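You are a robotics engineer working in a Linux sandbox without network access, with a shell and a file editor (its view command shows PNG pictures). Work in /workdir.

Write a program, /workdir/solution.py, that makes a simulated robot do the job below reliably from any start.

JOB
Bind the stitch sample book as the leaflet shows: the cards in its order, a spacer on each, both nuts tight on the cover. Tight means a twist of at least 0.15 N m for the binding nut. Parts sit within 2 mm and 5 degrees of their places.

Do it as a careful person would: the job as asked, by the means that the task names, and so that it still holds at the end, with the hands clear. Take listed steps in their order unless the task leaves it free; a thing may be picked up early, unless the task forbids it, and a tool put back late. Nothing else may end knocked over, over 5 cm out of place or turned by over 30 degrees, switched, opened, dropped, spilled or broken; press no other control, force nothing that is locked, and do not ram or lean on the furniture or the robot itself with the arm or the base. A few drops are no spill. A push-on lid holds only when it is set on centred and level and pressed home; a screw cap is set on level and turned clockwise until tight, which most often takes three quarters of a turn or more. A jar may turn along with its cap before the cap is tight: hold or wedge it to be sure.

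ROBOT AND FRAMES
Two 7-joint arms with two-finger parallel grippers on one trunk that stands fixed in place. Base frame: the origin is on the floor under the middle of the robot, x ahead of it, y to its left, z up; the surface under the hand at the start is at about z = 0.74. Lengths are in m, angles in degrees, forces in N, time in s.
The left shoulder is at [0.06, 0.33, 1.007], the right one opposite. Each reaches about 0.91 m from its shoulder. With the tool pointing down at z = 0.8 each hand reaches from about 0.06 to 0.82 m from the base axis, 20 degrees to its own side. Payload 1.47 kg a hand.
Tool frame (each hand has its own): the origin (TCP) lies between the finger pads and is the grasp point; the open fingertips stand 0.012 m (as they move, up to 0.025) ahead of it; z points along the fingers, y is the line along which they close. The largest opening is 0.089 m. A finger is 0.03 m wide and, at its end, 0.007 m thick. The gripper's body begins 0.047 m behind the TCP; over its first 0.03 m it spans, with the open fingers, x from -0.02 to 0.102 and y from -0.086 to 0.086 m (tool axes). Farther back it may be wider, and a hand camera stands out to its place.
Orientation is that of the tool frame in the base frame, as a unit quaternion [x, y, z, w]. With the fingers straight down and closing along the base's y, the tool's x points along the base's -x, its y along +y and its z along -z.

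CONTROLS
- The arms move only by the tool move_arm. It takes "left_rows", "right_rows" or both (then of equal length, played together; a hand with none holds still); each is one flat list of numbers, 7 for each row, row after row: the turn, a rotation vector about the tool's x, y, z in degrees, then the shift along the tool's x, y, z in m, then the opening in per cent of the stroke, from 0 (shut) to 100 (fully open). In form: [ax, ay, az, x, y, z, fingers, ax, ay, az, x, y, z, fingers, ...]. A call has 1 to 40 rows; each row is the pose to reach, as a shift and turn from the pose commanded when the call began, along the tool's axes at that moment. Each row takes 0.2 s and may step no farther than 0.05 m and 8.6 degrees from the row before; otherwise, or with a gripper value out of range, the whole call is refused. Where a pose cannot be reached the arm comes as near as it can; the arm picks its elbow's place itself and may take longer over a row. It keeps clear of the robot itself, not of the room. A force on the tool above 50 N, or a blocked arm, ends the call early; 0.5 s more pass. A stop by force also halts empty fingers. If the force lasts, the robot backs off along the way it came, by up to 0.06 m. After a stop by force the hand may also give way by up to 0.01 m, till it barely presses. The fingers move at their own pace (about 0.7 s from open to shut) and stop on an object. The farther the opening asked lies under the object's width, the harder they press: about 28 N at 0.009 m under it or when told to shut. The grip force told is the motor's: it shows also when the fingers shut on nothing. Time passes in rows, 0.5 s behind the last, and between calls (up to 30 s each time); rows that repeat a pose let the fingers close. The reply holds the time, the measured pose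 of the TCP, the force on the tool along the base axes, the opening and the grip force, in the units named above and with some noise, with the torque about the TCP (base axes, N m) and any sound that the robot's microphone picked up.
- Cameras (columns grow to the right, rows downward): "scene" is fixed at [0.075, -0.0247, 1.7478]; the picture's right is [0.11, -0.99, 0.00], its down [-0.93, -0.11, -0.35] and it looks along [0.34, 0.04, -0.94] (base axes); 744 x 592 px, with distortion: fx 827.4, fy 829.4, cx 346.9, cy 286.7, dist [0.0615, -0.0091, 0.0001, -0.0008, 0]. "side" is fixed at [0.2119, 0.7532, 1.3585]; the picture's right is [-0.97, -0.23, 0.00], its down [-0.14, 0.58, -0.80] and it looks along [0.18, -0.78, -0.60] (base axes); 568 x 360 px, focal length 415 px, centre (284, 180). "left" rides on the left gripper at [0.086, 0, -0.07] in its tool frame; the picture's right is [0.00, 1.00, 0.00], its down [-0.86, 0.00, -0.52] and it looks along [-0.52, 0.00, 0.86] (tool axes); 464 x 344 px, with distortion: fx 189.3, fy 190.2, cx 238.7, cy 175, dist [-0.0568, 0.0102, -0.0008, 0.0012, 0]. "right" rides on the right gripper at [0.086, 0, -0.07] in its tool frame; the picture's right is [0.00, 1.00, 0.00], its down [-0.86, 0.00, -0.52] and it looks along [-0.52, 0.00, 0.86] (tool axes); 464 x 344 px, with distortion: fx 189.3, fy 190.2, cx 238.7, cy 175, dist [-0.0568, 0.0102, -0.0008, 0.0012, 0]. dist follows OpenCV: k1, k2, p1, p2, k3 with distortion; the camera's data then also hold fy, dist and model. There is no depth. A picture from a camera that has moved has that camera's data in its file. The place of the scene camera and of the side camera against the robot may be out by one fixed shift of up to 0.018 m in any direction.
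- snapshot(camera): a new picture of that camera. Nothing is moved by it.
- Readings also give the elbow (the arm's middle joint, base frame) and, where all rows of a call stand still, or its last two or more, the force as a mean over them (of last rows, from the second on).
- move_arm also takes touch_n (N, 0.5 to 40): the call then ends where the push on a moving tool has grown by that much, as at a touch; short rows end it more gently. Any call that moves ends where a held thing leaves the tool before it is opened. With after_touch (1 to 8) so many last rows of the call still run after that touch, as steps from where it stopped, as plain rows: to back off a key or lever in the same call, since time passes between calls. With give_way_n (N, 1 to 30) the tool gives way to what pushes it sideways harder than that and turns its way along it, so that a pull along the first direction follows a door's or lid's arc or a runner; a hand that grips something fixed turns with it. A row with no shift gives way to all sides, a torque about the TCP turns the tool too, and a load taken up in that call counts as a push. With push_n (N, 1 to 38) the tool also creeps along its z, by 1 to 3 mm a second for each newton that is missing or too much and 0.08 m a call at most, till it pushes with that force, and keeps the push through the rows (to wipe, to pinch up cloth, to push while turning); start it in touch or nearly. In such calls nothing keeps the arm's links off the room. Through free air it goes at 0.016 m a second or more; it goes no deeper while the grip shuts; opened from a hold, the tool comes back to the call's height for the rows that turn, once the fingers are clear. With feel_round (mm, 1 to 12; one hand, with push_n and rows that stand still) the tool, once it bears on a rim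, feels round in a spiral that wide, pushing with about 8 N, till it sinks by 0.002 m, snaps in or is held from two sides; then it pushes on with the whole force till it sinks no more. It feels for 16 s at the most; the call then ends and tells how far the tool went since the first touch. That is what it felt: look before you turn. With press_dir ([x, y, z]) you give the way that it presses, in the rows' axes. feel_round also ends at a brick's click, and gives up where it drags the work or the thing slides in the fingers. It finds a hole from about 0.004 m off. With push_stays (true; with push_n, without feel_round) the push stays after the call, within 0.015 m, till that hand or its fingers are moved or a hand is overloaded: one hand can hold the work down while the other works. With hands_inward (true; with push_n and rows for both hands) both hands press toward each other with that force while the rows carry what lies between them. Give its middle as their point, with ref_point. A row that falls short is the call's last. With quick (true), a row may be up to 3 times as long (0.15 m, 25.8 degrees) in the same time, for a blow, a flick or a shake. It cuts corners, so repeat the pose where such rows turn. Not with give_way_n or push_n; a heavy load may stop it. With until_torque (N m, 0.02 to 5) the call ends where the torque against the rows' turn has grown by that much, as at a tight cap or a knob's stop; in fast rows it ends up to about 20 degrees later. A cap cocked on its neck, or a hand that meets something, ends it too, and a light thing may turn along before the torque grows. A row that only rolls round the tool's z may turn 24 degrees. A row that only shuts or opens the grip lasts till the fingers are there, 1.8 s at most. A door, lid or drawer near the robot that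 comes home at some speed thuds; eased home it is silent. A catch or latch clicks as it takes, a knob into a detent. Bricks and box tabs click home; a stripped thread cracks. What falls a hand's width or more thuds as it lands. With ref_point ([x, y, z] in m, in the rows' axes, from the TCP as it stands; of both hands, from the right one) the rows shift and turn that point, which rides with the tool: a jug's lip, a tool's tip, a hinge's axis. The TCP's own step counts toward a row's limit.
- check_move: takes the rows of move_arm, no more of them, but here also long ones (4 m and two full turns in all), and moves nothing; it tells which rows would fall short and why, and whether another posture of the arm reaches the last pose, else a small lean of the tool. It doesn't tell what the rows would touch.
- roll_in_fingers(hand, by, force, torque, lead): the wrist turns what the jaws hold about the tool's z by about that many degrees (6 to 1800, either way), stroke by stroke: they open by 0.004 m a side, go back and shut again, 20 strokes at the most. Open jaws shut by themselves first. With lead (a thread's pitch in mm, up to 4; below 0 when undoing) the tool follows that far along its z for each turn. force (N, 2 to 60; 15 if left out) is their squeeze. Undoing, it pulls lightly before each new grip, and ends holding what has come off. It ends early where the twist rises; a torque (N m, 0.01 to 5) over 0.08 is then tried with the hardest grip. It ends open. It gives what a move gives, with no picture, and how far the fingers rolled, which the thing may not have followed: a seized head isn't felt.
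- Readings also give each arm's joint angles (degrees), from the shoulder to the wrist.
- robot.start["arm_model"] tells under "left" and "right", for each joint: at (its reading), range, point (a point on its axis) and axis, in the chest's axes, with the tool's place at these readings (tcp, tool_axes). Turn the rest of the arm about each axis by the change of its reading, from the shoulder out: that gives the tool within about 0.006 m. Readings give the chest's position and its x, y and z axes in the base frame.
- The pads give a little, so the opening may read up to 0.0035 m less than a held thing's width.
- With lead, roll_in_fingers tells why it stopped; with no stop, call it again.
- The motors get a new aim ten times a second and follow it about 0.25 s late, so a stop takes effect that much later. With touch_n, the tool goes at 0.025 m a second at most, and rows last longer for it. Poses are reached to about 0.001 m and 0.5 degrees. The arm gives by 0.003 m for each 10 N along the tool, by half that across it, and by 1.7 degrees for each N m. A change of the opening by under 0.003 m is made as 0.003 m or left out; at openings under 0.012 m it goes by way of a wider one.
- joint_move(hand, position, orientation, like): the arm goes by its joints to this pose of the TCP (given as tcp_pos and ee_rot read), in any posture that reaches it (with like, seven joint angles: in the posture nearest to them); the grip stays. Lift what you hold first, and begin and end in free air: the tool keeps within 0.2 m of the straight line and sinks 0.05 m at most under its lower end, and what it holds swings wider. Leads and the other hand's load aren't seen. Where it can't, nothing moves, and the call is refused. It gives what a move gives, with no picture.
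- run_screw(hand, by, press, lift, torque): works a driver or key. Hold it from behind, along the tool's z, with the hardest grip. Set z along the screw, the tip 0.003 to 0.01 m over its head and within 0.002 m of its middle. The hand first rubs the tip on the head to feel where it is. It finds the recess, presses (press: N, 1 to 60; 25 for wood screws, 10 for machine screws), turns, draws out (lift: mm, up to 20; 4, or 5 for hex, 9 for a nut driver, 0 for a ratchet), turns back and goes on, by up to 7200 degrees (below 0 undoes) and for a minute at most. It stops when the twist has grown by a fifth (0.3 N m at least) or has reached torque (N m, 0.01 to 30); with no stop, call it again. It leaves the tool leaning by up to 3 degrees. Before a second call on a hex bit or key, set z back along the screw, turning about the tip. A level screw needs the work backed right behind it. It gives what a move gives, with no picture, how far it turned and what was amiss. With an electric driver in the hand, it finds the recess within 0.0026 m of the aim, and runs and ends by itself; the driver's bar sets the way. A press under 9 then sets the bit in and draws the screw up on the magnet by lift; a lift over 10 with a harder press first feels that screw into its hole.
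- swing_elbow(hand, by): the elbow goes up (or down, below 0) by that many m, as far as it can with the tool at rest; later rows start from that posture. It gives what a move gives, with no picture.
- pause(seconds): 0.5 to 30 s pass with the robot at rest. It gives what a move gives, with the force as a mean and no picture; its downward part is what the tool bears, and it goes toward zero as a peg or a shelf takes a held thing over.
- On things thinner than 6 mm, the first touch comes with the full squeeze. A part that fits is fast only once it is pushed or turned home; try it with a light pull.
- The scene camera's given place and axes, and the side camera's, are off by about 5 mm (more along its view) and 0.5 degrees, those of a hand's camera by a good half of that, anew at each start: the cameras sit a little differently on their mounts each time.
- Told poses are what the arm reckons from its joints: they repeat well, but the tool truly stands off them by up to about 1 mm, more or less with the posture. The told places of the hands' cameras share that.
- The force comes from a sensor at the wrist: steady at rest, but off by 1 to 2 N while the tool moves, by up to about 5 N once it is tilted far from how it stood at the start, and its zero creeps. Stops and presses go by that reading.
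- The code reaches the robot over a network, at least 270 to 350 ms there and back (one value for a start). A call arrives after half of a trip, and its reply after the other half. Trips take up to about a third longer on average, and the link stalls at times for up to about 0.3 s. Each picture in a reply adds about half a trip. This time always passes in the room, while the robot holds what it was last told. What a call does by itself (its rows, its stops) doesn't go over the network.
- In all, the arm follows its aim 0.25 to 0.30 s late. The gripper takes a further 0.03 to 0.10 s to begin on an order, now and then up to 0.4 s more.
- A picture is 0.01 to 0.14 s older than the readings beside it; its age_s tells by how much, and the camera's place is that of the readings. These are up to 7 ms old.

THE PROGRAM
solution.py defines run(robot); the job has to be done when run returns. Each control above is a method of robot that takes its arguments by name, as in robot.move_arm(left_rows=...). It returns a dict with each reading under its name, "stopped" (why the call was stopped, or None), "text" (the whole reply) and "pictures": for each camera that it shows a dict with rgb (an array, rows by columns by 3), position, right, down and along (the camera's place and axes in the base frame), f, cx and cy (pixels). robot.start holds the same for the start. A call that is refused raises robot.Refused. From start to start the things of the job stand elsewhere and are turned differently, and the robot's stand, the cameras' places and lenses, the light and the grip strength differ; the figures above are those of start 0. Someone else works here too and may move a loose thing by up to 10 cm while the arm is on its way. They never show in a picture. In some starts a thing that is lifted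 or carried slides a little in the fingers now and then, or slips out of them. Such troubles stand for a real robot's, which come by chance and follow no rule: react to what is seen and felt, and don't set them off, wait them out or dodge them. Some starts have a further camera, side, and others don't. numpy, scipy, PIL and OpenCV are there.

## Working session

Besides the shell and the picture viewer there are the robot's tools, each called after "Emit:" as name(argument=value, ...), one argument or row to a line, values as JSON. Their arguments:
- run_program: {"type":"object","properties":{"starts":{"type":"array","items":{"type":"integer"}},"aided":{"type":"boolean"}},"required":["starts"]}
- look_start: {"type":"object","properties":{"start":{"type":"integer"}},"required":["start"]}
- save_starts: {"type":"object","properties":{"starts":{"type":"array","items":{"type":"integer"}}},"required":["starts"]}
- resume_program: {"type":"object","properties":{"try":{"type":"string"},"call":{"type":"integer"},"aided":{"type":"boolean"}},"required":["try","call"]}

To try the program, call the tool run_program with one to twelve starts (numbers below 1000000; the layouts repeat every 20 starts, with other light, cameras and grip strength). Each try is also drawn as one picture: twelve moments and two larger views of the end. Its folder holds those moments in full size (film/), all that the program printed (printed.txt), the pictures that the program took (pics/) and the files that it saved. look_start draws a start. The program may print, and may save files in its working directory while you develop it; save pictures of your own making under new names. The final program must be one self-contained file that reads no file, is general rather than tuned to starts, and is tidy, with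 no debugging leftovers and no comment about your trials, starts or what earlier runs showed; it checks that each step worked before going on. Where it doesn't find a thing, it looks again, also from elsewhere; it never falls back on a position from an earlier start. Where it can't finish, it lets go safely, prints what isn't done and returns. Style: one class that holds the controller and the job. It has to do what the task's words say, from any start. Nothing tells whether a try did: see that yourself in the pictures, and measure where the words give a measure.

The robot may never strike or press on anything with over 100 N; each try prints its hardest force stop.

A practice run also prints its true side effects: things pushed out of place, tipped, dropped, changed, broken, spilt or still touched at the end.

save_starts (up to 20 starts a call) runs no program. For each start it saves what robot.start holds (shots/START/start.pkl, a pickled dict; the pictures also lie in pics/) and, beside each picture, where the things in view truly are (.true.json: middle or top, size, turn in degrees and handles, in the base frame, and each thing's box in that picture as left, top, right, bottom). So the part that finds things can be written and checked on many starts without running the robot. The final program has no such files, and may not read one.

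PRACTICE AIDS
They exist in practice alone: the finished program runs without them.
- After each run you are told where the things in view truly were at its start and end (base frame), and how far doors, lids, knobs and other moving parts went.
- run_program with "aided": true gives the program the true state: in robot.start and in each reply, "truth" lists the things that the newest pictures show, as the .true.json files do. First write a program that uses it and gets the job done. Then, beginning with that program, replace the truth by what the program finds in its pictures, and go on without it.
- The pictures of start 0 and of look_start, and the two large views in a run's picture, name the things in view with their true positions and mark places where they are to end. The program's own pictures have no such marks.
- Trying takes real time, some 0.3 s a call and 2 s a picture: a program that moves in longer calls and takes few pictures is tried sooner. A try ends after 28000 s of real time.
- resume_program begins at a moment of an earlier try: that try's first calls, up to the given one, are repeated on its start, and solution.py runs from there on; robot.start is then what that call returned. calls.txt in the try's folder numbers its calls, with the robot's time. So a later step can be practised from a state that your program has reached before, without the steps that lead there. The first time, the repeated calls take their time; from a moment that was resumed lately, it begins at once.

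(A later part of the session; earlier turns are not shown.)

```bash
cd /workdir && sed -n 780,1121p src/c_job.py
```

```text
            crowd = ((along < shape.length / 2 + 0.014) & (across < shape.width / 2 + 0.022)).sum()
            cost = (min(crowd, 1) + crowd / 500 + 500 * np.ptp(self.floor(body(shape, spot, 0.005)))
                    + 20 * (not self.feasible(self.hand, tool)) + apart(tool, self.arm.aim) + apart(tool, self.book)
                    + abs(self.wrist_at(self.hand, tool)) / 1500 + self.strain(self.hand, tool)
                    + 40 * max(0.0, apart(tool, self.book) - apart(tool @ shift(z=-0.1), self.book))
                    + 3 * (not any(self.feasible(hand, shift(z=0.06) @ spot @ way) for hand, way in takers)))
            options.append(SimpleNamespace(pose=tool, cost=cost))
        return cheapest(options).pose

    def put_aside(self):
        """Lays the part down clear of the others if it is still in the fingers; else notes where it was lost."""
        if self.holds():
            self.rise()
            goal = self.free_place()
            note('aside', untwist(inverse(self.book) @ goal @ self.held.grip))  # DEV
            if self.travel(at_height(goal, max(self.travel_height(), goal[2, 3] + 0.03))):
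                self.lower(shift(z=-0.008) @ goal, 3, 0.004)
        self.let_go()
        self.withdraw()

    # ------------------------------------------------------------ stacking

    def see_held(self, view):
        """Measures how the held flat part sits in the fingers, and gives its pose, or None if it is gone."""
        shape, pose = self.held.shape, view.tool @ self.held.grip
        slack = (2, 1, 1, 0.5 if shape is SPACER else 1.5, 2, 1)
        found = fit([view], shape, pose, slack, reaches=(2, 1.5, 1, 0.8))
        if found.support < 0.8:
            guesses = likeliest([view], shape, variations(pose, x=steps(30, 2), z=steps(4, 2), pitch=steps(30, 2)), 4)
            other = best(fit([view], shape, guess, slack, reaches=(2, 1.5, 1, 0.8)) for guess in guesses)
            found = other if other.support > found.support + 0.08 else found
        note('held', shape.name, round(found.support, 2), untwist(inverse(pose) @ found.pose), untwist(found.pose))  # DEV
        if found.support < 0.45 or not self.holds():
            return None
        self.held.grip = inverse(view.tool) @ found.pose
        return found.pose

    def tool_for(self, part_pose):
        return part_pose @ inverse(self.held.grip)

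    def sight_book(self, view):
        """The book's pose by the corners of its jig, seen past the held part. If the board has moved, that is noted."""
        view = without(view, body(self.held.shape, view.tool @ self.held.grip, 0.001), self.stack(self.layers + 1))
        for reach, yaws in ((4.5, (0,)), (12, steps(3, 1))):
            guesses = variations(self.book, steps(reach, 1.5), steps(reach, 1.5), steps(4, 1), yaw=yaws)
            found = best(fit([view], JIG, guess, (2, 2, 2, 0, 0, reach / 30), reaches=(1.5, 1.2, 0.8))
                         for guess in (self.book, *likeliest([view], JIG, guesses)))
            if found.support > 0.6:
                break
        note('jig', round(found.support, 2), untwist(inverse(self.book) @ found.pose))  # DEV
        if found.support > 0.6 and apart(found.pose, self.book) > 0.0012:
            moved = at_height(found.pose, self.book[2, 3]) @ inverse(self.book)
            for arm in self.arms.values():
                arm.book = moved @ arm.book
            self.book = self.arm.book
        return fit([view], JIG, self.book, (0.3, 0.3, 0, 0, 0, 0.05), reaches=(2, 1.2, 0.8)).pose

    def thread_on(self):
        """Brings the held part down the posts and lets it go; tells whether it got there."""
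        shape = self.held.shape
        on_book = inverse(self.book) @ min(self.seats(), key=lambda seat: (
            not self.feasible(self.hand, self.tool_for(seat)), abs(self.wrist_at(self.hand, self.tool_for(seat)))))
        clear = POST_HEIGHT + shape.height - on_book[2, 3]
        hover = shift(0, -0.012, clear + 0.016) @ on_book
        if shape is not SPACER:     # a wide part comes in over the book's end, not across the posts
            end = np.clip(carried(inverse(self.book), self.arm.aim[:3, 3])[0], -0.17, 0.17)
            self.travel(self.viewpoint(self.tool_for(self.book @ shift(x=end) @ hover)))
        for dx, dy in ((0, 0), (0, 0), (0, 1.2), (0, -1.2), (1.2, 0), (-1.2, 0)):
            if not self.holds():
                break
            view = self.look_from(self.tool_for(self.book @ hover))
            if self.see_held(view) is None or tilt_of(self.held.grip) > 22:
                break
            seat = self.sight_book(view) @ shift(dx * MM, dy * MM) @ on_book
            self.move(*(self.tool_for(shift(z=clear + gap) @ seat) for gap in (0.014, 0.005)), step=0.005)
            if self.holds() and self.descend(shift(z=clear - 0.0055) @ seat, 0.0015):
                pose = self.see_held(self.look())
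                if pose is not None and tilt_of(pose) < 3 and pose[2, 3] < seat[2, 3] + clear - 0.003 and apart(pose, seat) < 0.003:
                    self.descend(shift(z=self.standoff(seat)) @ seat, 0.002)
                    self.let_go()
                    self.rise()
                    return True
            self.rise()
        self.put_aside()
        return False

    def descend(self, part_pose, tolerance):
        """Lowers the held part to a pose; a rub on the posts may take a second, firmer go."""
        goal = shift(z=part_pose[2, 3] - (self.arm.aim @ self.held.grip)[2, 3]) @ self.arm.aim
        return any(self.holds() and self.lower(goal, force) < tolerance for force in (3, 4, 6))

    def standoff(self, seat):
        """How far over its seat the held part is when the fingertips meet what lies there."""
        shape = self.held.shape
        tips = carried(self.tool_for(seat), box((-0.015, 0.015), (0,), (fingertip(shape.width),)))
        return max(0.0, seat[2, 3] - (0 if shape is SPACER else shape.height) - tips[:, 2].min()) + 0.0003

    def on_posts(self, part):
        seat = self.seat(self.layers) @ shift(y=LAYERS[self.layers].spine - part.shape.spine)
        return apart(seat, part.pose) < 0.005 and askew(seat, part.pose) < 20

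    def press_home(self):
        """Presses on the newest part beside the posts, rubbing it about if it hangs; tells whether it sits at its height."""
        for x in (0,) if self.layers < len(LAYERS) - 2 else (0.028, -0.028):
            top = (self.layers + 1) * CARD.height
            high = self.gauge((x, CARD.spine + 0.004, top), 4, [(post, CARD.spine + 0.0035, POST_HEIGHT) for post in POSTS])
            for _ in range(3):
                note('pressed', self.layers, x, high * 1e3)  # DEV
                if high < 0.001:
                    break
                bearing = shift(z=-0.0012) @ self.arm.aim
                self.move(*(shift(dx * MM, dy * MM) @ bearing for dx, dy in ((1, 1), (-1, 1), (-1, -1), (1, -1), (0, 0))), step=0.001)
                high = self.lower(at_height(bearing, self.book[2, 3] + top + fingertip(0) - 0.004), 5) - 0.004
            self.rise()
            if abs(high) > 0.0014:
                return False
        return True

    def lay(self, colour):
        """Puts the next flat part on the posts."""
        shape = LAYERS[self.layers]
        count = SAMPLES - self.layers // 2 if shape is SPACER else 1
        for _ in range(ATTEMPTS):
            plan = self.locate(shape, colour, count)
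            if plan and (self.on_posts(plan.part) and self.press_home()
                         or self.take(plan) and self.thread_on() and self.press_home()):
                self.loose = [part for part in self.loose if not self.on_posts(part)]
                self.layers += 1
                return
        raise RuntimeError(f'a {shape.name} would not go onto the posts')

    # ------------------------------------------------------------ the nuts

    def nut_slip(self, view):
        """How far the held nut's hole is from where it was last known to be in the fingers."""
        before = view.tool @ self.held.hole
        found = find_hole(view, before) if self.holds() else None
        note('nut', found is not None and untwist(inverse(before) @ found))  # DEV
        if found is None:
            return np.inf
        self.held.hole = inverse(view.tool) @ found
        return apart(before, found)

    def weigh(self):
        """The downward force on the tool at rest."""
        self.readings = self.robot.pause(seconds=1)
        note('weight', self.reading('wrist_force'))  # DEV
        return -self.reading('wrist_force')[2]

    def enters(self, goal):
        """Tries the held nut on a post's tip, beside its hole and then with it; tells whether it came to bear on the thread.
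        One that doesn't seem to may have caught all the same: then a light pull feels the book's weight."""
        beside = goal @ shift(y=0.0042)
        self.move(at_height(beside, self.arm.aim[2, 3]))
        self.move(shift(z=0.006) @ beside, step=0.005)
        tip = self.lower(shift(z=-0.005) @ beside, 3, 0.0012) - 0.005
        note('on tip', tip * 1e3)  # DEV
        above = shift(z=tip + 0.0015)
        if tip < -0.004 or not self.move(above @ beside, above @ goal):
            return False
        free = self.weigh()
        for depth, force in ((PILOT + 0.001, 3), (PILOT + 0.0025, 5)):
            sunk = depth - self.lower(shift(z=tip - depth) @ goal, force, 0.0012)
            if not self.holds():
                return False
            if sunk > 0.0015 and (self.readings['stopped'] or self.weigh() < free - 1.5):
                return True
        caught = self.move(above @ goal) and self.weigh() > free + 0.7
        if caught:
            self.lower(shift(z=tip - PILOT - 0.001) @ goal, 4, 0.0012)
        return caught

    def set_nut(self):
        """Sets the held nut on the next post's tip and lets it go. Gives the tool's pose round it on its seat, or None."""
        for dx, dy in ((0, 0), (0, 0), (-1.2, 0), (1.2, 0), (0, 1), (0, -1)):
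            tool = self.over_post(self.hand)
            view = self.look_from(at_height(tool @ shift(x=-self.arm.camera[0, 3]), self.travel_height() + 0.008))
            if self.nut_slip(view) > 0.0005:
                break
            guess = at_height(shift(*tool[:3, 3]), self.book[2, 3] + POST_HEIGHT)
            tip = find_post(view, guess)
            note('post', tip is not None and untwist(inverse(guess) @ tip))  # DEV
            if tip is None:
                tip = self.sight_book(view) @ shift(POSTS[len(self.fastened)], COVER.spine, POST_HEIGHT)
            bottom = (tool @ self.held.grip @ shift(z=-NUT.height))[:3, 3]
            if self.enters(shift(*tip[:3, 3] - bottom) @ tool @ shift(dx * MM, dy * MM)):
                self.let_go()
                tool = shift(*tip[:2, 3] - tool[:2, 3]) @ tool
                self.move(shift(z=POST_HEIGHT - PILOT - STACK_HEIGHT) @ tool)
                return tool
            self.rise()
        self.put_aside()
        return None

    def stroke(self, degrees, squeeze, sink=0.0, **options):
        """Winds the open hand back, grips the nut and turns it (clockwise above zero); tells whether a twist stopped it."""
        self.arm.gap, way = NUT.width + 0.012, np.sign(degrees)
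        self.roll(way * min(168 - abs(degrees) - way * self.wrist(self.hand), -1.0))
        self.arm.gap = NUT.width - squeeze
        self.roll(degrees, sink + PITCH * degrees / 360, **options)
        note('stroke', self.wrist(self.hand), self.readings['stopped'])  # DEV
        return 'torque' in (self.readings['stopped'] or '')

    def has_nut(self):
        return abs(self.reading('finger_gap') - NUT.width) < 0.0038

    def tighten(self):
        """Turns the nut slowly with a firm grip; tells whether the twist came up to the mark."""
        return any(self.stroke(110, 0.012, rate=3, until_torque=TIGHT) for _ in range(4))

    def leave_nut(self):
        self.fingers(NUT.width + 0.016)
        self.rise()

    def regrip(self, tool):
        """Brings the open fingers round a nut that is on its post."""
        self.arm.gap = NUT.width + 0.016
        self.travel(shift(z=0.014) @ tool)
        return self.lower(tool, 4, 0.004) < 0.002

    def screw_down(self, tool):
        """Runs the nut between the open fingers down and tightens it; tells whether it is tight on the cover.
        One that jams high up, or spins freely on the cover, is taken off again."""
        hand, tight = self.hand, False
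        for count in range(int((self.arm.aim[2, 3] - tool[2, 3] + 0.004) / PITCH)):
            tight = self.stroke(336, 0.006, 0.0008 * (count == 0), until_torque=0.1) and self.tighten()
            if tight or not self.has_nut():
                break
        there = self.has_nut()
        self.leave_nut()
        if not there:
            return False
        nut = inverse(self.book) @ tool @ NUT_GRIP
        high = self.gauge((*nut[:2, 3], STACK_HEIGHT + NUT.height), 3, [(0, COVER.spine, STACK_HEIGHT)])
        self.rise()
        note('nut height', high * 1e3, tight)  # DEV
        if tight and abs(high) < 0.0014:
            self.fastened.append((hand, inverse(self.book) @ tool))
            return True
        if tight and high > 0 or abs(high) < 0.0014:
            self.unscrew(shift(z=high) @ tool, (POST_HEIGHT - STACK_HEIGHT - PILOT - high) * tight)
        return False

    def unscrew(self, tool, length):
        """Undoes a nut that has this length of thread in it, and puts it aside."""
        self.loose = [part for part in self.loose if apart(part.pose, tool) > 0.01]
        stuck = not self.regrip(tool)
        for _ in range(int(max(0.0, length) / PITCH * 1.2) + 2):
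            stuck = stuck or self.stroke(-336, 0.012, until_torque=0.8)
        if stuck:
            raise RuntimeError('a nut is stuck on its post')
        self.held = SimpleNamespace(shape=NUT, tint=None, grip=NUT_GRIP, gap=NUT.width - 0.001)
        self.put_aside()

    def start_nut(self, plan):
        """Gets a nut onto the next post, unless it is there, and the open fingers round it. Gives what set_nut gives."""
        seat = self.nut_seat(len(self.fastened))
        high = plan.part.pose[2, 3] - seat[2, 3]
        if apart(plan.part.pose, seat) > 0.005 or high < -0.004:
            return self.set_nut() if self.take(plan) else None
        tool = shift(*plan.part.pose[:2, 3] - seat[:2, 3]) @ self.over_post(self.hand)
        if self.regrip(shift(z=np.clip(high, 0, POST_HEIGHT - PILOT - STACK_HEIGHT)) @ tool):
            return tool
        self.rise()
        return None

    def check_cover(self):
        """Feels whether the cover still sits in its place, and lays it on anew if it doesn't."""
        self.layers -= 1
        if self.press_home():
            self.layers += 1
        else:
            self.lay(None)

    def fasten(self):
        """Puts a nut on the next post and tightens it."""
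        for _ in range(ATTEMPTS):
            plan = self.locate(NUT, None, len(POSTS) - len(self.fastened))
            tool = self.start_nut(plan) if plan else None
            if tool is not None and self.screw_down(tool):
                self.loose = [part for part in self.loose if apart(part.pose, tool) > 0.01]
                return
            if plan and not self.fastened and apart(plan.pose, self.book) < 0.115 and not self.on_book(plan.part):
                self.check_cover()
        raise RuntimeError('a nut would not go down its post')

    def retighten(self):
        """Tries the first nut again, now that the second has drawn the stack together."""
        hand, tool = self.fastened[0]
        self.use(hand)
        if not (self.regrip(self.book @ tool) and self.tighten()):
            raise RuntimeError('the first nut did not come tight again')
        self.leave_nut()

    # ------------------------------------------------------------ the job

    def tick_off(self):
        self.to_do.pop(0)
        self.misses, self.pushes, self.phantoms = [], [], []

    def bind(self):
        views = [self.view_of(camera, self.readings['pictures'][camera]) for camera in ('scene', *HANDS)]
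        self.find_book(views)
        self.tick_off()
        order = self.read_leaflet(views)
        self.tick_off()
        note('order', np.round(order, 2).tolist())  # DEV
        for hand in self.hands():
            self.calibrate(hand)
        for view in views:
            self.survey([view], NUT)
        self.order = order  # DEV
        stage('ready', self)  # DEV
        for layer, shape in enumerate(LAYERS):
            self.lay(order[layer // 2] if shape is CARD else None)
            self.tick_off()
        stage('stacked', self)  # DEV
        for step in (self.fasten, self.fasten, self.retighten):
            step()
            self.tick_off()

    def clear_away(self):
        """Leaves nothing in the hand, and takes it out of the way."""
        if self.held:
            self.put_aside()
        if self.hand:
            self.fingers(min(STROKE, self.reading('finger_gap') + 0.012))
            self.rise()
            self.park()

    def run(self):
        try:
            self.bind()
        except (RuntimeError, self.robot.Refused) as trouble:
            print(f'Stopped because {trouble}. Not done: {", ".join(self.to_do)}.')
        else:
            print('The book is bound and both nuts are tight.')
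        self.clear_away()


def run(robot):
    Binder(robot).run()
```

```bash
cd /workdir && cat src/b_find.py; cat src/z_dev.py; cat exp/d2.py
```

```text
# ---------------------------------------------------------------- finding things

def peaks(score, floor, radius, count):
    """The rows and columns of the highest peaks that stand this many cells apart."""
    highest = cv2.dilate(score, np.ones((2 * radius + 1,) * 2, np.uint8))
    rows, columns = np.nonzero((score >= highest) & (score > floor))
    order = np.argsort(-score[rows, columns])[:count]
    return zip(rows[order], columns[order])


def askew(first, second):
    """The angle between the lengths of two flat parts."""
    return np.arccos(min(1.0, abs(first[:3, 0] @ second[:3, 0]))) / DEG


def in_line(first, second, across, degrees):
    """Whether two flat parts' poses differ by little more than a shift along their length."""
    x, y, _ = carried(inverse(levelled(first)), second[:3, 3])
    return abs(x) < 0.06 and abs(y) < across and askew(first, second) < degrees


def distinct(fits, same):
    kept = []
    for found in sorted(fits, key=lambda found: -found.support):
        if not any(same(other.pose, found.pose) for other in kept):
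            kept.append(found)
    return kept


def sweep(view, shape, sketch, centre, radius, count, least=0.2):
    """Level poses round a place, best first, at which the picture shows an outline like this sketch of a shape."""
    cell, border = 0.002, 45
    offsets = steps(radius + shape.length / 2, cell)
    rgb, free = rectify(view, shift(*centre), offsets, offsets)
    maps = np.pad(edge_maps(rgb, free, 3, shape.colour), ((0, 0), (border, border), (border, border)))
    score, yaws = np.zeros(free.shape, np.float32), np.zeros(free.shape)
    for yaw in range(0, 180, 3):
        corners = np.round(carried(turn('z', yaw), sketch[:, :3])[:, :2] / cell).astype(int) + border
        total = np.zeros_like(score)
        for direction, (column, row) in zip(direction_bin(carried(turn('z', yaw), sketch[:, 3:])), corners):
            total += maps[direction, row:row + len(offsets), column:column + len(offsets)]
        yaws[total > score] = yaw
        score = np.maximum(score, total)
    score *= np.maximum(*np.abs(np.meshgrid(offsets, offsets))) <= radius
    spots = [SimpleNamespace(support=score[row, column],
                             pose=shift(*centre) @ shift(offsets[column], offsets[row]) @ turn('z', yaws[row, column]))
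             for row, column in peaks(score / len(sketch), least, 3, 4 * count)]
    return [spot.pose for spot in distinct(spots, lambda *poses: in_line(*poses, 0.005, 7))[:count]]


def shade(view, found):
    """The log colour of a card's or cover's face against its own white, or None."""
    face, white = (colour_at(view, carried(found.pose, points)) for points in (found.shape.face, found.shape.white))
    return None if face is None or white is None else face - white


def looks_right(view, found):
    """Whether the colours at a flat part's fitted pose suit its shape."""
    face = colour_at(view, carried(found.pose, found.shape.face))
    if face is None:
        return False
    if found.shape is SPACER:
        return np.linalg.norm(tint(face) - TAN) < 0.3
    if found.shape is BACK:
        around = colour_at(view, carried(found.pose, patch(steps(48, 8), (-38, 38))))
        pixels = project(view, carried(found.pose, BACK.face))
        plain = np.log(np.maximum(sample(view.rgb, pixels[visible(view, pixels)]).mean(1), 1)).std() < 0.25
        return around is not None and plain and face[0] < around[0] - 0.25
    against = shade(view, found)
    if against is None:
        return False
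    if found.shape is COVER:
        return against.mean() < -0.6 and tint(against).max() < 0
    return against.max() < 0.25 and np.linalg.norm(tint(against)) > 0.2


def tilted_fit(views, shape, pose):
    """Fits a flat part that the first view shows near a level pose, however high and tilted it lies."""
    chance, count = np.random.default_rng(0), 3000
    changes = chance.normal(0, (10, 3, 0, 7, 7, 3), (count, 6))
    changes[::3, 3] = chance.uniform(-1, 1, count // 3) * (90 if shape is SPACER else 50)
    poses = changed(np.array([slid(views[0], pose, pose[2, 3] + rise * MM) for rise in chance.triangular(-14, -4, 40, count)]),
                    changes)
    if shape is not SPACER:
        poses[::2] = poses[::2] @ turn('z', 180)
    for spread, reach in ((5, 1), (5, 0.7), (3, 0.5), (3, 0.35), (3, 0.2)):
        poses = likeliest(views, shape, poses, 24, spread)
        changes = chance.normal(0, (8, 3, 4, 24 if shape is SPACER else 8, 4, 2), (720, 6))
        poses = np.concatenate([poses, changed(np.tile(poses, (30, 1, 1)), reach * changes)])
    found = best(fit(views, shape, guess, (3, 3, 3, 6, 3, 2)) for guess in likeliest(views, shape, poses, 8)[::7])
    if shape is SPACER and found.pose[2, 2] < 0:
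        found.pose = found.pose @ shift(z=-shape.height) @ turn('x', 180)
    return found


def level_fit(view, shape, pose):
    if shape is BACK:       # it is sought before the camera's distance is known well
        guesses = [variations(slid(view, pose, pose[2, 3] + rise * MM), steps(9, 1.5), steps(6, 1.5)) for rise in steps(18, 3)]
        pose = likeliest([view], shape, np.concatenate(guesses), 1)[0]
    options = []
    for half in (0,) if shape.white is None else (0, 180):
        guess = likeliest([view], shape, variations(pose @ turn('z', half), steps(5, 1), steps(4, 1), yaw=steps(1.5, 1.5)), 1, 1)[0]
        options.append(fit([view], shape, guess, (3, 3, 4, 0.5, 0.5, 2), reaches=(2, 1.5, 1, 0.8)))
    return best(option for option in options if looks_right(view, option))


def find_flat(views, shape, centre, radius, count, tilted=False):
    """The flat parts of a shape that lie within a radius of a place, best first; level ones only, unless asked."""
    fits = []
    for first, view in enumerate(views):
        for pose in sweep(view, shape, STRIP_SKETCH if shape is SPACER else PLATE_SKETCH, centre, radius, count):
            if any(found.support > 0.85 and apart(slid(view, found.pose, centre[2]), pose) < 0.006 for found in fits):
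                continue
            found = tilted_fit(views[first:] + views[:first], shape, pose) if tilted else level_fit(view, shape, pose)
            if found and found.support > (0.73 if shape is not BACK and not tilted else 0.6) and looks_right(view, found):
                found.tint = tint(shade(view, found)) if shape is CARD else None
                fits.append(found)
    return distinct(fits, lambda *poses: in_line(*poses, 0.008, 8))


def find_standing(view, centre, radius):
    """Rough poses of spacers that stand on a long edge: tan lines with nothing tan beside them or past their ends."""
    surroundings = ([patch(steps(60, 12), (y,)) for y in (-14, 14)]
                    + [patch((x - 4, x, x + 4), (-2, 0, 2)) for x in (-92, 92)])
    for pose in sweep(view, SPACER, LINE_SKETCH, centre, radius, 40, 0.6):
        colours = [colour_at(view, carried(pose, points)) for points in surroundings]
        if all(colour is not None and np.linalg.norm(tint(colour) - TAN) > 0.15 for colour in colours):
            yield SimpleNamespace(shape=SPACER, pose=pose @ turn('x', 90), support=0.5, tint=None)


def brass_only(view):
    """The view with brass shown white and all else black."""
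    rgb = cv2.GaussianBlur(view.rgb, (0, 0), 0.7)
    glare = np.clip((rgb.max(-1) - 180) / 50, 0, 1)
    brass = np.clip((tint(np.log(rgb + 4))[..., 1] + 0.3 * glare - 0.42) / 0.2, 0, 1) * np.clip(rgb[..., 0] / 25 - 1, 0, 1)
    return SimpleNamespace(**{**vars(view), 'rgb': np.dstack([100 * brass.astype(np.float32)] * 3), 'maps': {}})


def brass_spots(brass, centre, radius, count):
    """Places, best first, where there is a round spot of brass of a nut's size."""
    cell = 0.0015
    offsets = steps(radius, cell)
    rgb, free = rectify(brass, shift(*centre), offsets, offsets)
    amount, free = rgb[..., 0] / 100, free.astype(np.float32)
    x, y = np.meshgrid(steps(0.024, cell), steps(0.024, cell))
    distance, sector = np.hypot(x, y), np.floor(np.arctan2(y, x) / (np.pi / 4)) % 8

    def mean(mask):
        kernel = mask.astype(np.float32)
        return cv2.filter2D(amount * free, -1, kernel) / np.maximum(cv2.filter2D(free, -1, kernel), 0.6 * mask.sum())

    around = np.sort([mean((distance > 0.018) & (distance < 0.024) & (sector == k)) for k in range(8)], 0)[-3]
    score = (mean(distance < 0.012) - around).astype(np.float32)
    return [shift(*centre) @ shift(offsets[column], offsets[row]) for row, column in peaks(score, 0.25, 8, count)]


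def brass_share(views, pose):
    """The share of a nut's outline that has more brass just inside it than just outside."""
    falls = []
    for view in views:
        _, pixels, across = seen_edges(view, NUT, NUT.edges, pose, view.camera)
        pairs = np.stack([pixels + step * sharpness(view, pose) * across for step in (-3, 3)], 1)[:len(NUT_RIM)]
        level = brass_level(np.maximum(sample(view.rgb, pairs), 0), np.full(len(pairs), True))
        falls += list((level[:, 0] - level[:, 1])[visible(view, pairs).all(1)])
    return np.clip(np.array(falls) / 0.25, 0, 1).sum() / max(len(falls), 16)


def flat_topped(views, pose):
    """Whether the shading runs evenly over a level nut's top, as it doesn't over the cone of its underside."""
    x, y, _ = NUT_FACE.T
    terms, roughness = np.column_stack([np.ones_like(x), x, y, x * x, x * y, y * y]), []
    for view in views:
        pixels = project(view, carried(pose, NUT_FACE))
        if visible(view, pixels).all():
            light = np.log(np.maximum(sample(view.rgb, pixels), 0).mean(1) + 4)
            roughness.append(np.std(light - terms @ np.linalg.lstsq(terms, light, rcond=None)[0]))
    return np.median(roughness or [0]) < 0.07


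def find_nuts(views, centre, radius, count, rises=(0,)):
    """The nuts within a radius of a place, best first; rises (mm) are heights to try against the place's."""
    brass, fits = [brass_only(view) for view in views], []
    for view in brass:
        for spot in brass_spots(view, centre, radius, count):
            if any(apart(slid(view, found.pose @ KNOB, centre[2]), spot) < 0.01 for found in fits):
                continue
            middles = np.concatenate([variations(slid(view, spot, centre[2] + rise * MM), steps(3, 1.5), steps(3, 1.5))
                                      for rise in rises])
            middles = likeliest(brass, NUT, middles @ inverse(KNOB), 40) @ KNOB
            options = []
            for tilt, ways, sway, handicap in NUT_LIES[:None if len(views) > 1 else 2]:
                guesses = np.concatenate([middles @ turn('z', way * 360 / ways) @ turn('x', tilt) @ inverse(KNOB)
                                          for way in range(ways)])
                found = best(fit(views, NUT, guess, (2, 2, 2, 1, sway, 0), reaches=(2, 1.5, 1, 0.8))
                             for guess in likeliest(brass, NUT, guesses, 3, 1))
                found.support -= handicap
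                options.append(found)
            if len(views) > 1:
                options.pop(-1 if flat_topped(views, options[0].pose) else 0)
            found = best(options)
            found.options, found.share = options, brass_share(views, found.pose)  # DEV
            if found.support > (0.48 if len(views) == 1 else 0.36) and brass_share(views, found.pose) > 0.95:
                found.tint = None
                fits.append(found)
    return distinct(fits, lambda *poses: apart(*poses) < 0.015)


def posts_side(views, poses):
    """Above zero where the posts stand on the +y side of the back cover's pose in each view, else below."""
    evidence = 0.0
    for (view, book), side, x in itertools.product(zip(views, poses), (1, -1), (50, -50)):
        post, left, right = (colour_at(view, carried(book, box((x + dx,), (side * 20 + dy,), np.arange(24, 40, 2)) * MM))
                             for dx, dy in ((0, 0), (6, 6), (-6, -6)))
        if post is not None and left is not None and right is not None:
            evidence += side * max(0.0, tint(post)[1] - max(tint(left)[1], tint(right)[1]))
    return evidence


def find_post(view, guess):
    """The pose of a post's tip, seen from straight above against the dark cover, or None."""
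    offsets = steps(0.006, 0.00025)
    rgb, free = rectify(view, guess @ shift(z=-PILOT), offsets, offsets)
    brass = rgb[..., 0] - rgb[..., 2]
    low, high = np.percentile(brass, (30, 97))
    weight = np.clip((brass - low) / (high - low + 1e-6) * 2.5 - 0.5, 0, 1)
    if not free.all() or high - low < 15 or not 8 < weight.sum() * 0.25 ** 2 < 45:
        return None
    return guess @ shift(weight.sum(0) @ offsets / weight.sum(), weight.sum(1) @ offsets / weight.sum())


def find_hole(view, guess):
    """The pose of a nut's top by its dark hole, which lies in a guess's plane and near its x axis, or None."""
    xs, ys = steps(0.012, 0.00025), steps(0.007, 0.00025)
    light, (x, y) = rectify(view, guess, xs, ys)[0].sum(-1) + 12, np.meshgrid(xs, ys)
    dip = cv2.GaussianBlur(np.log(light), (0, 0), 12) - cv2.GaussianBlur(np.log(light), (0, 0), 5)
    deepest = np.argmax(dip * (np.abs(x) < 0.007) * (np.abs(y) < 0.003))
    distance = np.hypot(x - x.flat[deepest], y - y.flat[deepest])
    weight = np.clip(0.75 - light / np.median(light[(distance > 0.004) & (distance < 0.006)]), 0, 1) * (distance < 0.0038)
    note('hole', weight.sum() * 0.25 ** 2)  # DEV
    if not 1.2 < weight.sum() * 0.25 ** 2 < 14:
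        return None
    return guess @ shift(np.average(x, weights=weight), np.average(y, weights=weight))


def find_leaflet(view, foot):
    """Fits the leaflet, which stands on the table somewhere near a pose for the middle of its foot."""
    guesses = variations(foot, steps(240, 8), steps(96, 6), yaw=steps(24, 2)) @ LEAFLET_SLOPE
    fits = []
    for rough in likeliest([view], LEAFLET, guesses, 6, 7):
        near = variations(rough @ inverse(LEAFLET_SLOPE), steps(9, 3), steps(9, 3), steps(6, 3), yaw=steps(2, 1))
        fits.append(fit([view], LEAFLET, likeliest([view], LEAFLET, near @ LEAFLET_SLOPE, 1)[0], (4, 4, 4, 1, 1, 1)))
    return best(fits)


def read_order(view, leaflet, tints):
    """The cards' tints in the order of the leaflet's steps 2 to 6, or None where that isn't plain."""
    strength, counts = np.linalg.norm(tints, axis=1), []
    for step in range(1, SAMPLES + 1):
        left, bottom = -201 + 100.5 * (step % 4), 186 - 89 * (step // 4)
        rgb, free = rectify(view, leaflet, (left + np.arange(4, 97, 0.7)) * MM, (bottom + np.arange(22, 68, 0.7)) * MM)
        if free.mean() < 0.9:
            return None
        colours = np.log(rgb[free] + 4)
        paper = np.median(colours[colours.sum(1) >= np.percentile(colours.sum(1), 80)], 0)
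        seen = tint(colours - paper)
        along = seen @ tints.T / strength
        off_hue = np.arccos(np.clip(along / (np.linalg.norm(seen, axis=1, keepdims=True) + 1e-9), -1, 1)) / DEG
        counts.append((np.clip(along / strength - 0.3, 0, 0.7) ** 2 * np.exp(-(off_hue / 16) ** 2)).sum(0))
    shares = np.array(counts) / (np.sum(counts, 0) + 1e-9)
    panels, cards = linear_sum_assignment(-np.log(shares + 1e-3))
    note('shares', np.round(shares[:, cards], 2).tolist())  # DEV
    return tints[cards] if (shares.argmax(0)[cards] == panels).all() else None


import pickle, time, traceback
T0 = time.time()
LOG = []
OUT = []
real_print = print


def print(*a):
    OUT.append(' '.join(str(x) for x in a))


np.set_printoptions(precision=2, suppress=True, linewidth=200)


def fmt(x):
    if isinstance(x, np.ndarray) and x.shape == (6,):
        return '[%.1f %.1f %.1f | %.2f %.2f %.2f]' % (*(x[:3] * 1e3), *(x[3:] / DEG))
    if isinstance(x, (list, tuple)):
        return '(' + ' '.join(fmt(y) for y in x) + ')'
    if isinstance(x, float):
        return '%.4g' % x
    return str(x)


def note(tag, *a):
    if tag == 'play':
        s, n, e, o, astray = a
        r = s.readings
        extra = [l for l in r['text'].split('\n') if not l.startswith(('left_', 'right_', 'chest', 'clock', 'stopped', 'left joints', 'right joints'))]
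        print('   #%d t%.0f w%.0f %s n%d %s y%.0f j%.0f e%s F%s Tz%.2f g%.1f/%.0f %s %s %s %s' % (
            CALLS[0], r['clock'], time.time() - T0, s.hand[0], n, fmt(tuple(s.reading('tcp_pos'))), yaw_of(s.arm.aim), s.wrist(s.hand), fmt(e),
            fmt(s.reading('wrist_force')), s.reading('ft_torque')[2], s.reading('finger_gap') * 1e3, s.reading('grip_force'),
            o or '', 'ASTRAY' if astray else '', (r['stopped'] or '').replace('the force on the tool changed by as much as was asked','TOUCH').split('; the commanded')[0][:110], [x[:150] for x in extra if x] or ''))
    else:
        print(tag, *[fmt(x) for x in a])


def stage(name, binder):
    print('STAGE', name, binder.readings['clock'], round(time.time() - T0), CALLS[0])
    state = {k: v for k, v in vars(binder).items() if k != 'robot'}
    pickle.dump(state, open('state_%s.pkl' % name, 'wb'))
    if name == STOP_AT:
        raise RuntimeError('dev stop')


CALLS = [0]
DROP = []
make = Binder


class Spy:
    def __init__(self, robot):
        self._r, self.start, self.Refused, self.last = robot, robot.start, robot.Refused, robot.start

    def __getattr__(self, name):
        def call(**k):
            CALLS[0] += 1
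            drop = name == 'move_arm' and DROP and DROP.pop()
            if drop:
                key = next(x for x in k if x.endswith('_rows'))
                rows = np.array(k[key]).reshape(-1, 7)
                at = int(drop * len(rows))
                rows[at:, 6] += 17
                k[key] = rows[:at + 3].ravel().tolist()
                print('INJECTED drop at row', at, 'of', len(rows))
            r = getattr(self._r, name)(**k)
            if drop:
                r['stopped'] = 'the held thing left the tool'
            if name == 'snapshot':
                print('   #%d PIC %d %s' % (CALLS[0], len(LOG), k['camera']))
                LOG.append((len(LOG), k['camera'], dict(r), dict(self.last)))
            else:
                self.last = r
            return r
        return call


def run(robot):
    try:
        make(Spy(robot)).run()
    except Exception:
        print(traceback.format_exc())
    print('wall', time.time() - T0, 'epoch', T0)
    pickle.dump(LOG, open('log.pkl', 'wb'))
    open('trace.txt', 'w').write('\n'.join(OUT) + '\n')
    real_print('\n'.join((l[-500:] if l.startswith('Trace') else l[:160]) for l in OUT if l.startswith(('Stopped', 'The book', 'Traceback', 'wall', 'EXP'))))

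class Dropper(Binder):
    def __init__(self, robot):
        super().__init__(robot)
        self.rng = np.random.default_rng(int(abs(np.sum(robot.start['pictures']['scene']['position'])) * 1e6) + SEED)
        self.done = set()

    def maybe(self, key, p):
        if key not in self.done:
            self.done.add(key)
            if self.rng.random() < p:
                DROP.append(min(0.97, self.rng.uniform(0.25, 1.1)))
                print('DROPPING', key, 't%.0f' % self.readings['clock'])

    def thread_on(self):
        self.fresh = True
        if self.held.shape is SPACER or self.rng.random() < 0.6:
            self.maybe(self.layers, P_FLAT)
        return super().thread_on()

    def look_from(self, pose):
        if self.held and self.held.shape is not NUT:
            self.maybe(self.layers, P_FLAT)
        return super().look_from(pose)

    def set_nut(self):
        self.maybe(20 + len(self.fastened), P_NUT)
        return super().set_nut()

    def upend(self, which):
        for n in range(6):
            plan = cheapest(map(self.plan, [p for p in self.known(NUT) if apart(p.pose, which) < 0.15]))
            self.use(plan.hand)
            fits = self.inspect(plan)
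            if not fits:
                return
            part = fits[0]
            which = part.pose
            print('EXP upend', n, 'zz %.2f' % part.pose[2, 2], 't%.0f' % self.readings['clock'])
            if part.pose[2, 2] < -0.9:
                return
            part.pose = part.pose @ KNOB @ turn('x', 180) @ inverse(KNOB)
            part.stray = True
            if tilt_of(part.pose) < 20:
                plan = self.plan(part)
            else:
                real = nut_grasps
                def picky(p):
                    for g in real(p):
                        grip = inverse(g.pose) @ p.pose
                        g.cost += 0.1 * abs(np.arctan2(grip[0, 2], -grip[2, 2]) / DEG - 60)
                        yield g
                globals()['nut_grasps'] = picky
                plan = self.plan(part)
                globals()['nut_grasps'] = real
            self.use(plan.hand)
            if self.reach_round(plan):
                self.grip(plan)
                self.withdraw()
                if tilt_of(part.pose) >= 20:
                    self.held.grip = self.held.grip @ KNOB @ inverse(self.held.grip @ KNOB) @ self.held.grip @ KNOB @ inverse(KNOB)
                    globals()['LEAN'] = 60
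                self.put_aside()
                globals()['LEAN'] = 24
                which = self.loose[-1].pose
            else:
                self.withdraw()

    def fasten(self):
        if self.rng.random() < P_UP:
            for _ in range(5):
                plan = self.locate(NUT, None, len(POSTS) - len(self.fastened))
                if plan:
                    self.upend(plan.part.pose)
                    break
            self.misses = []
        return super().fasten()

make = Dropper
```

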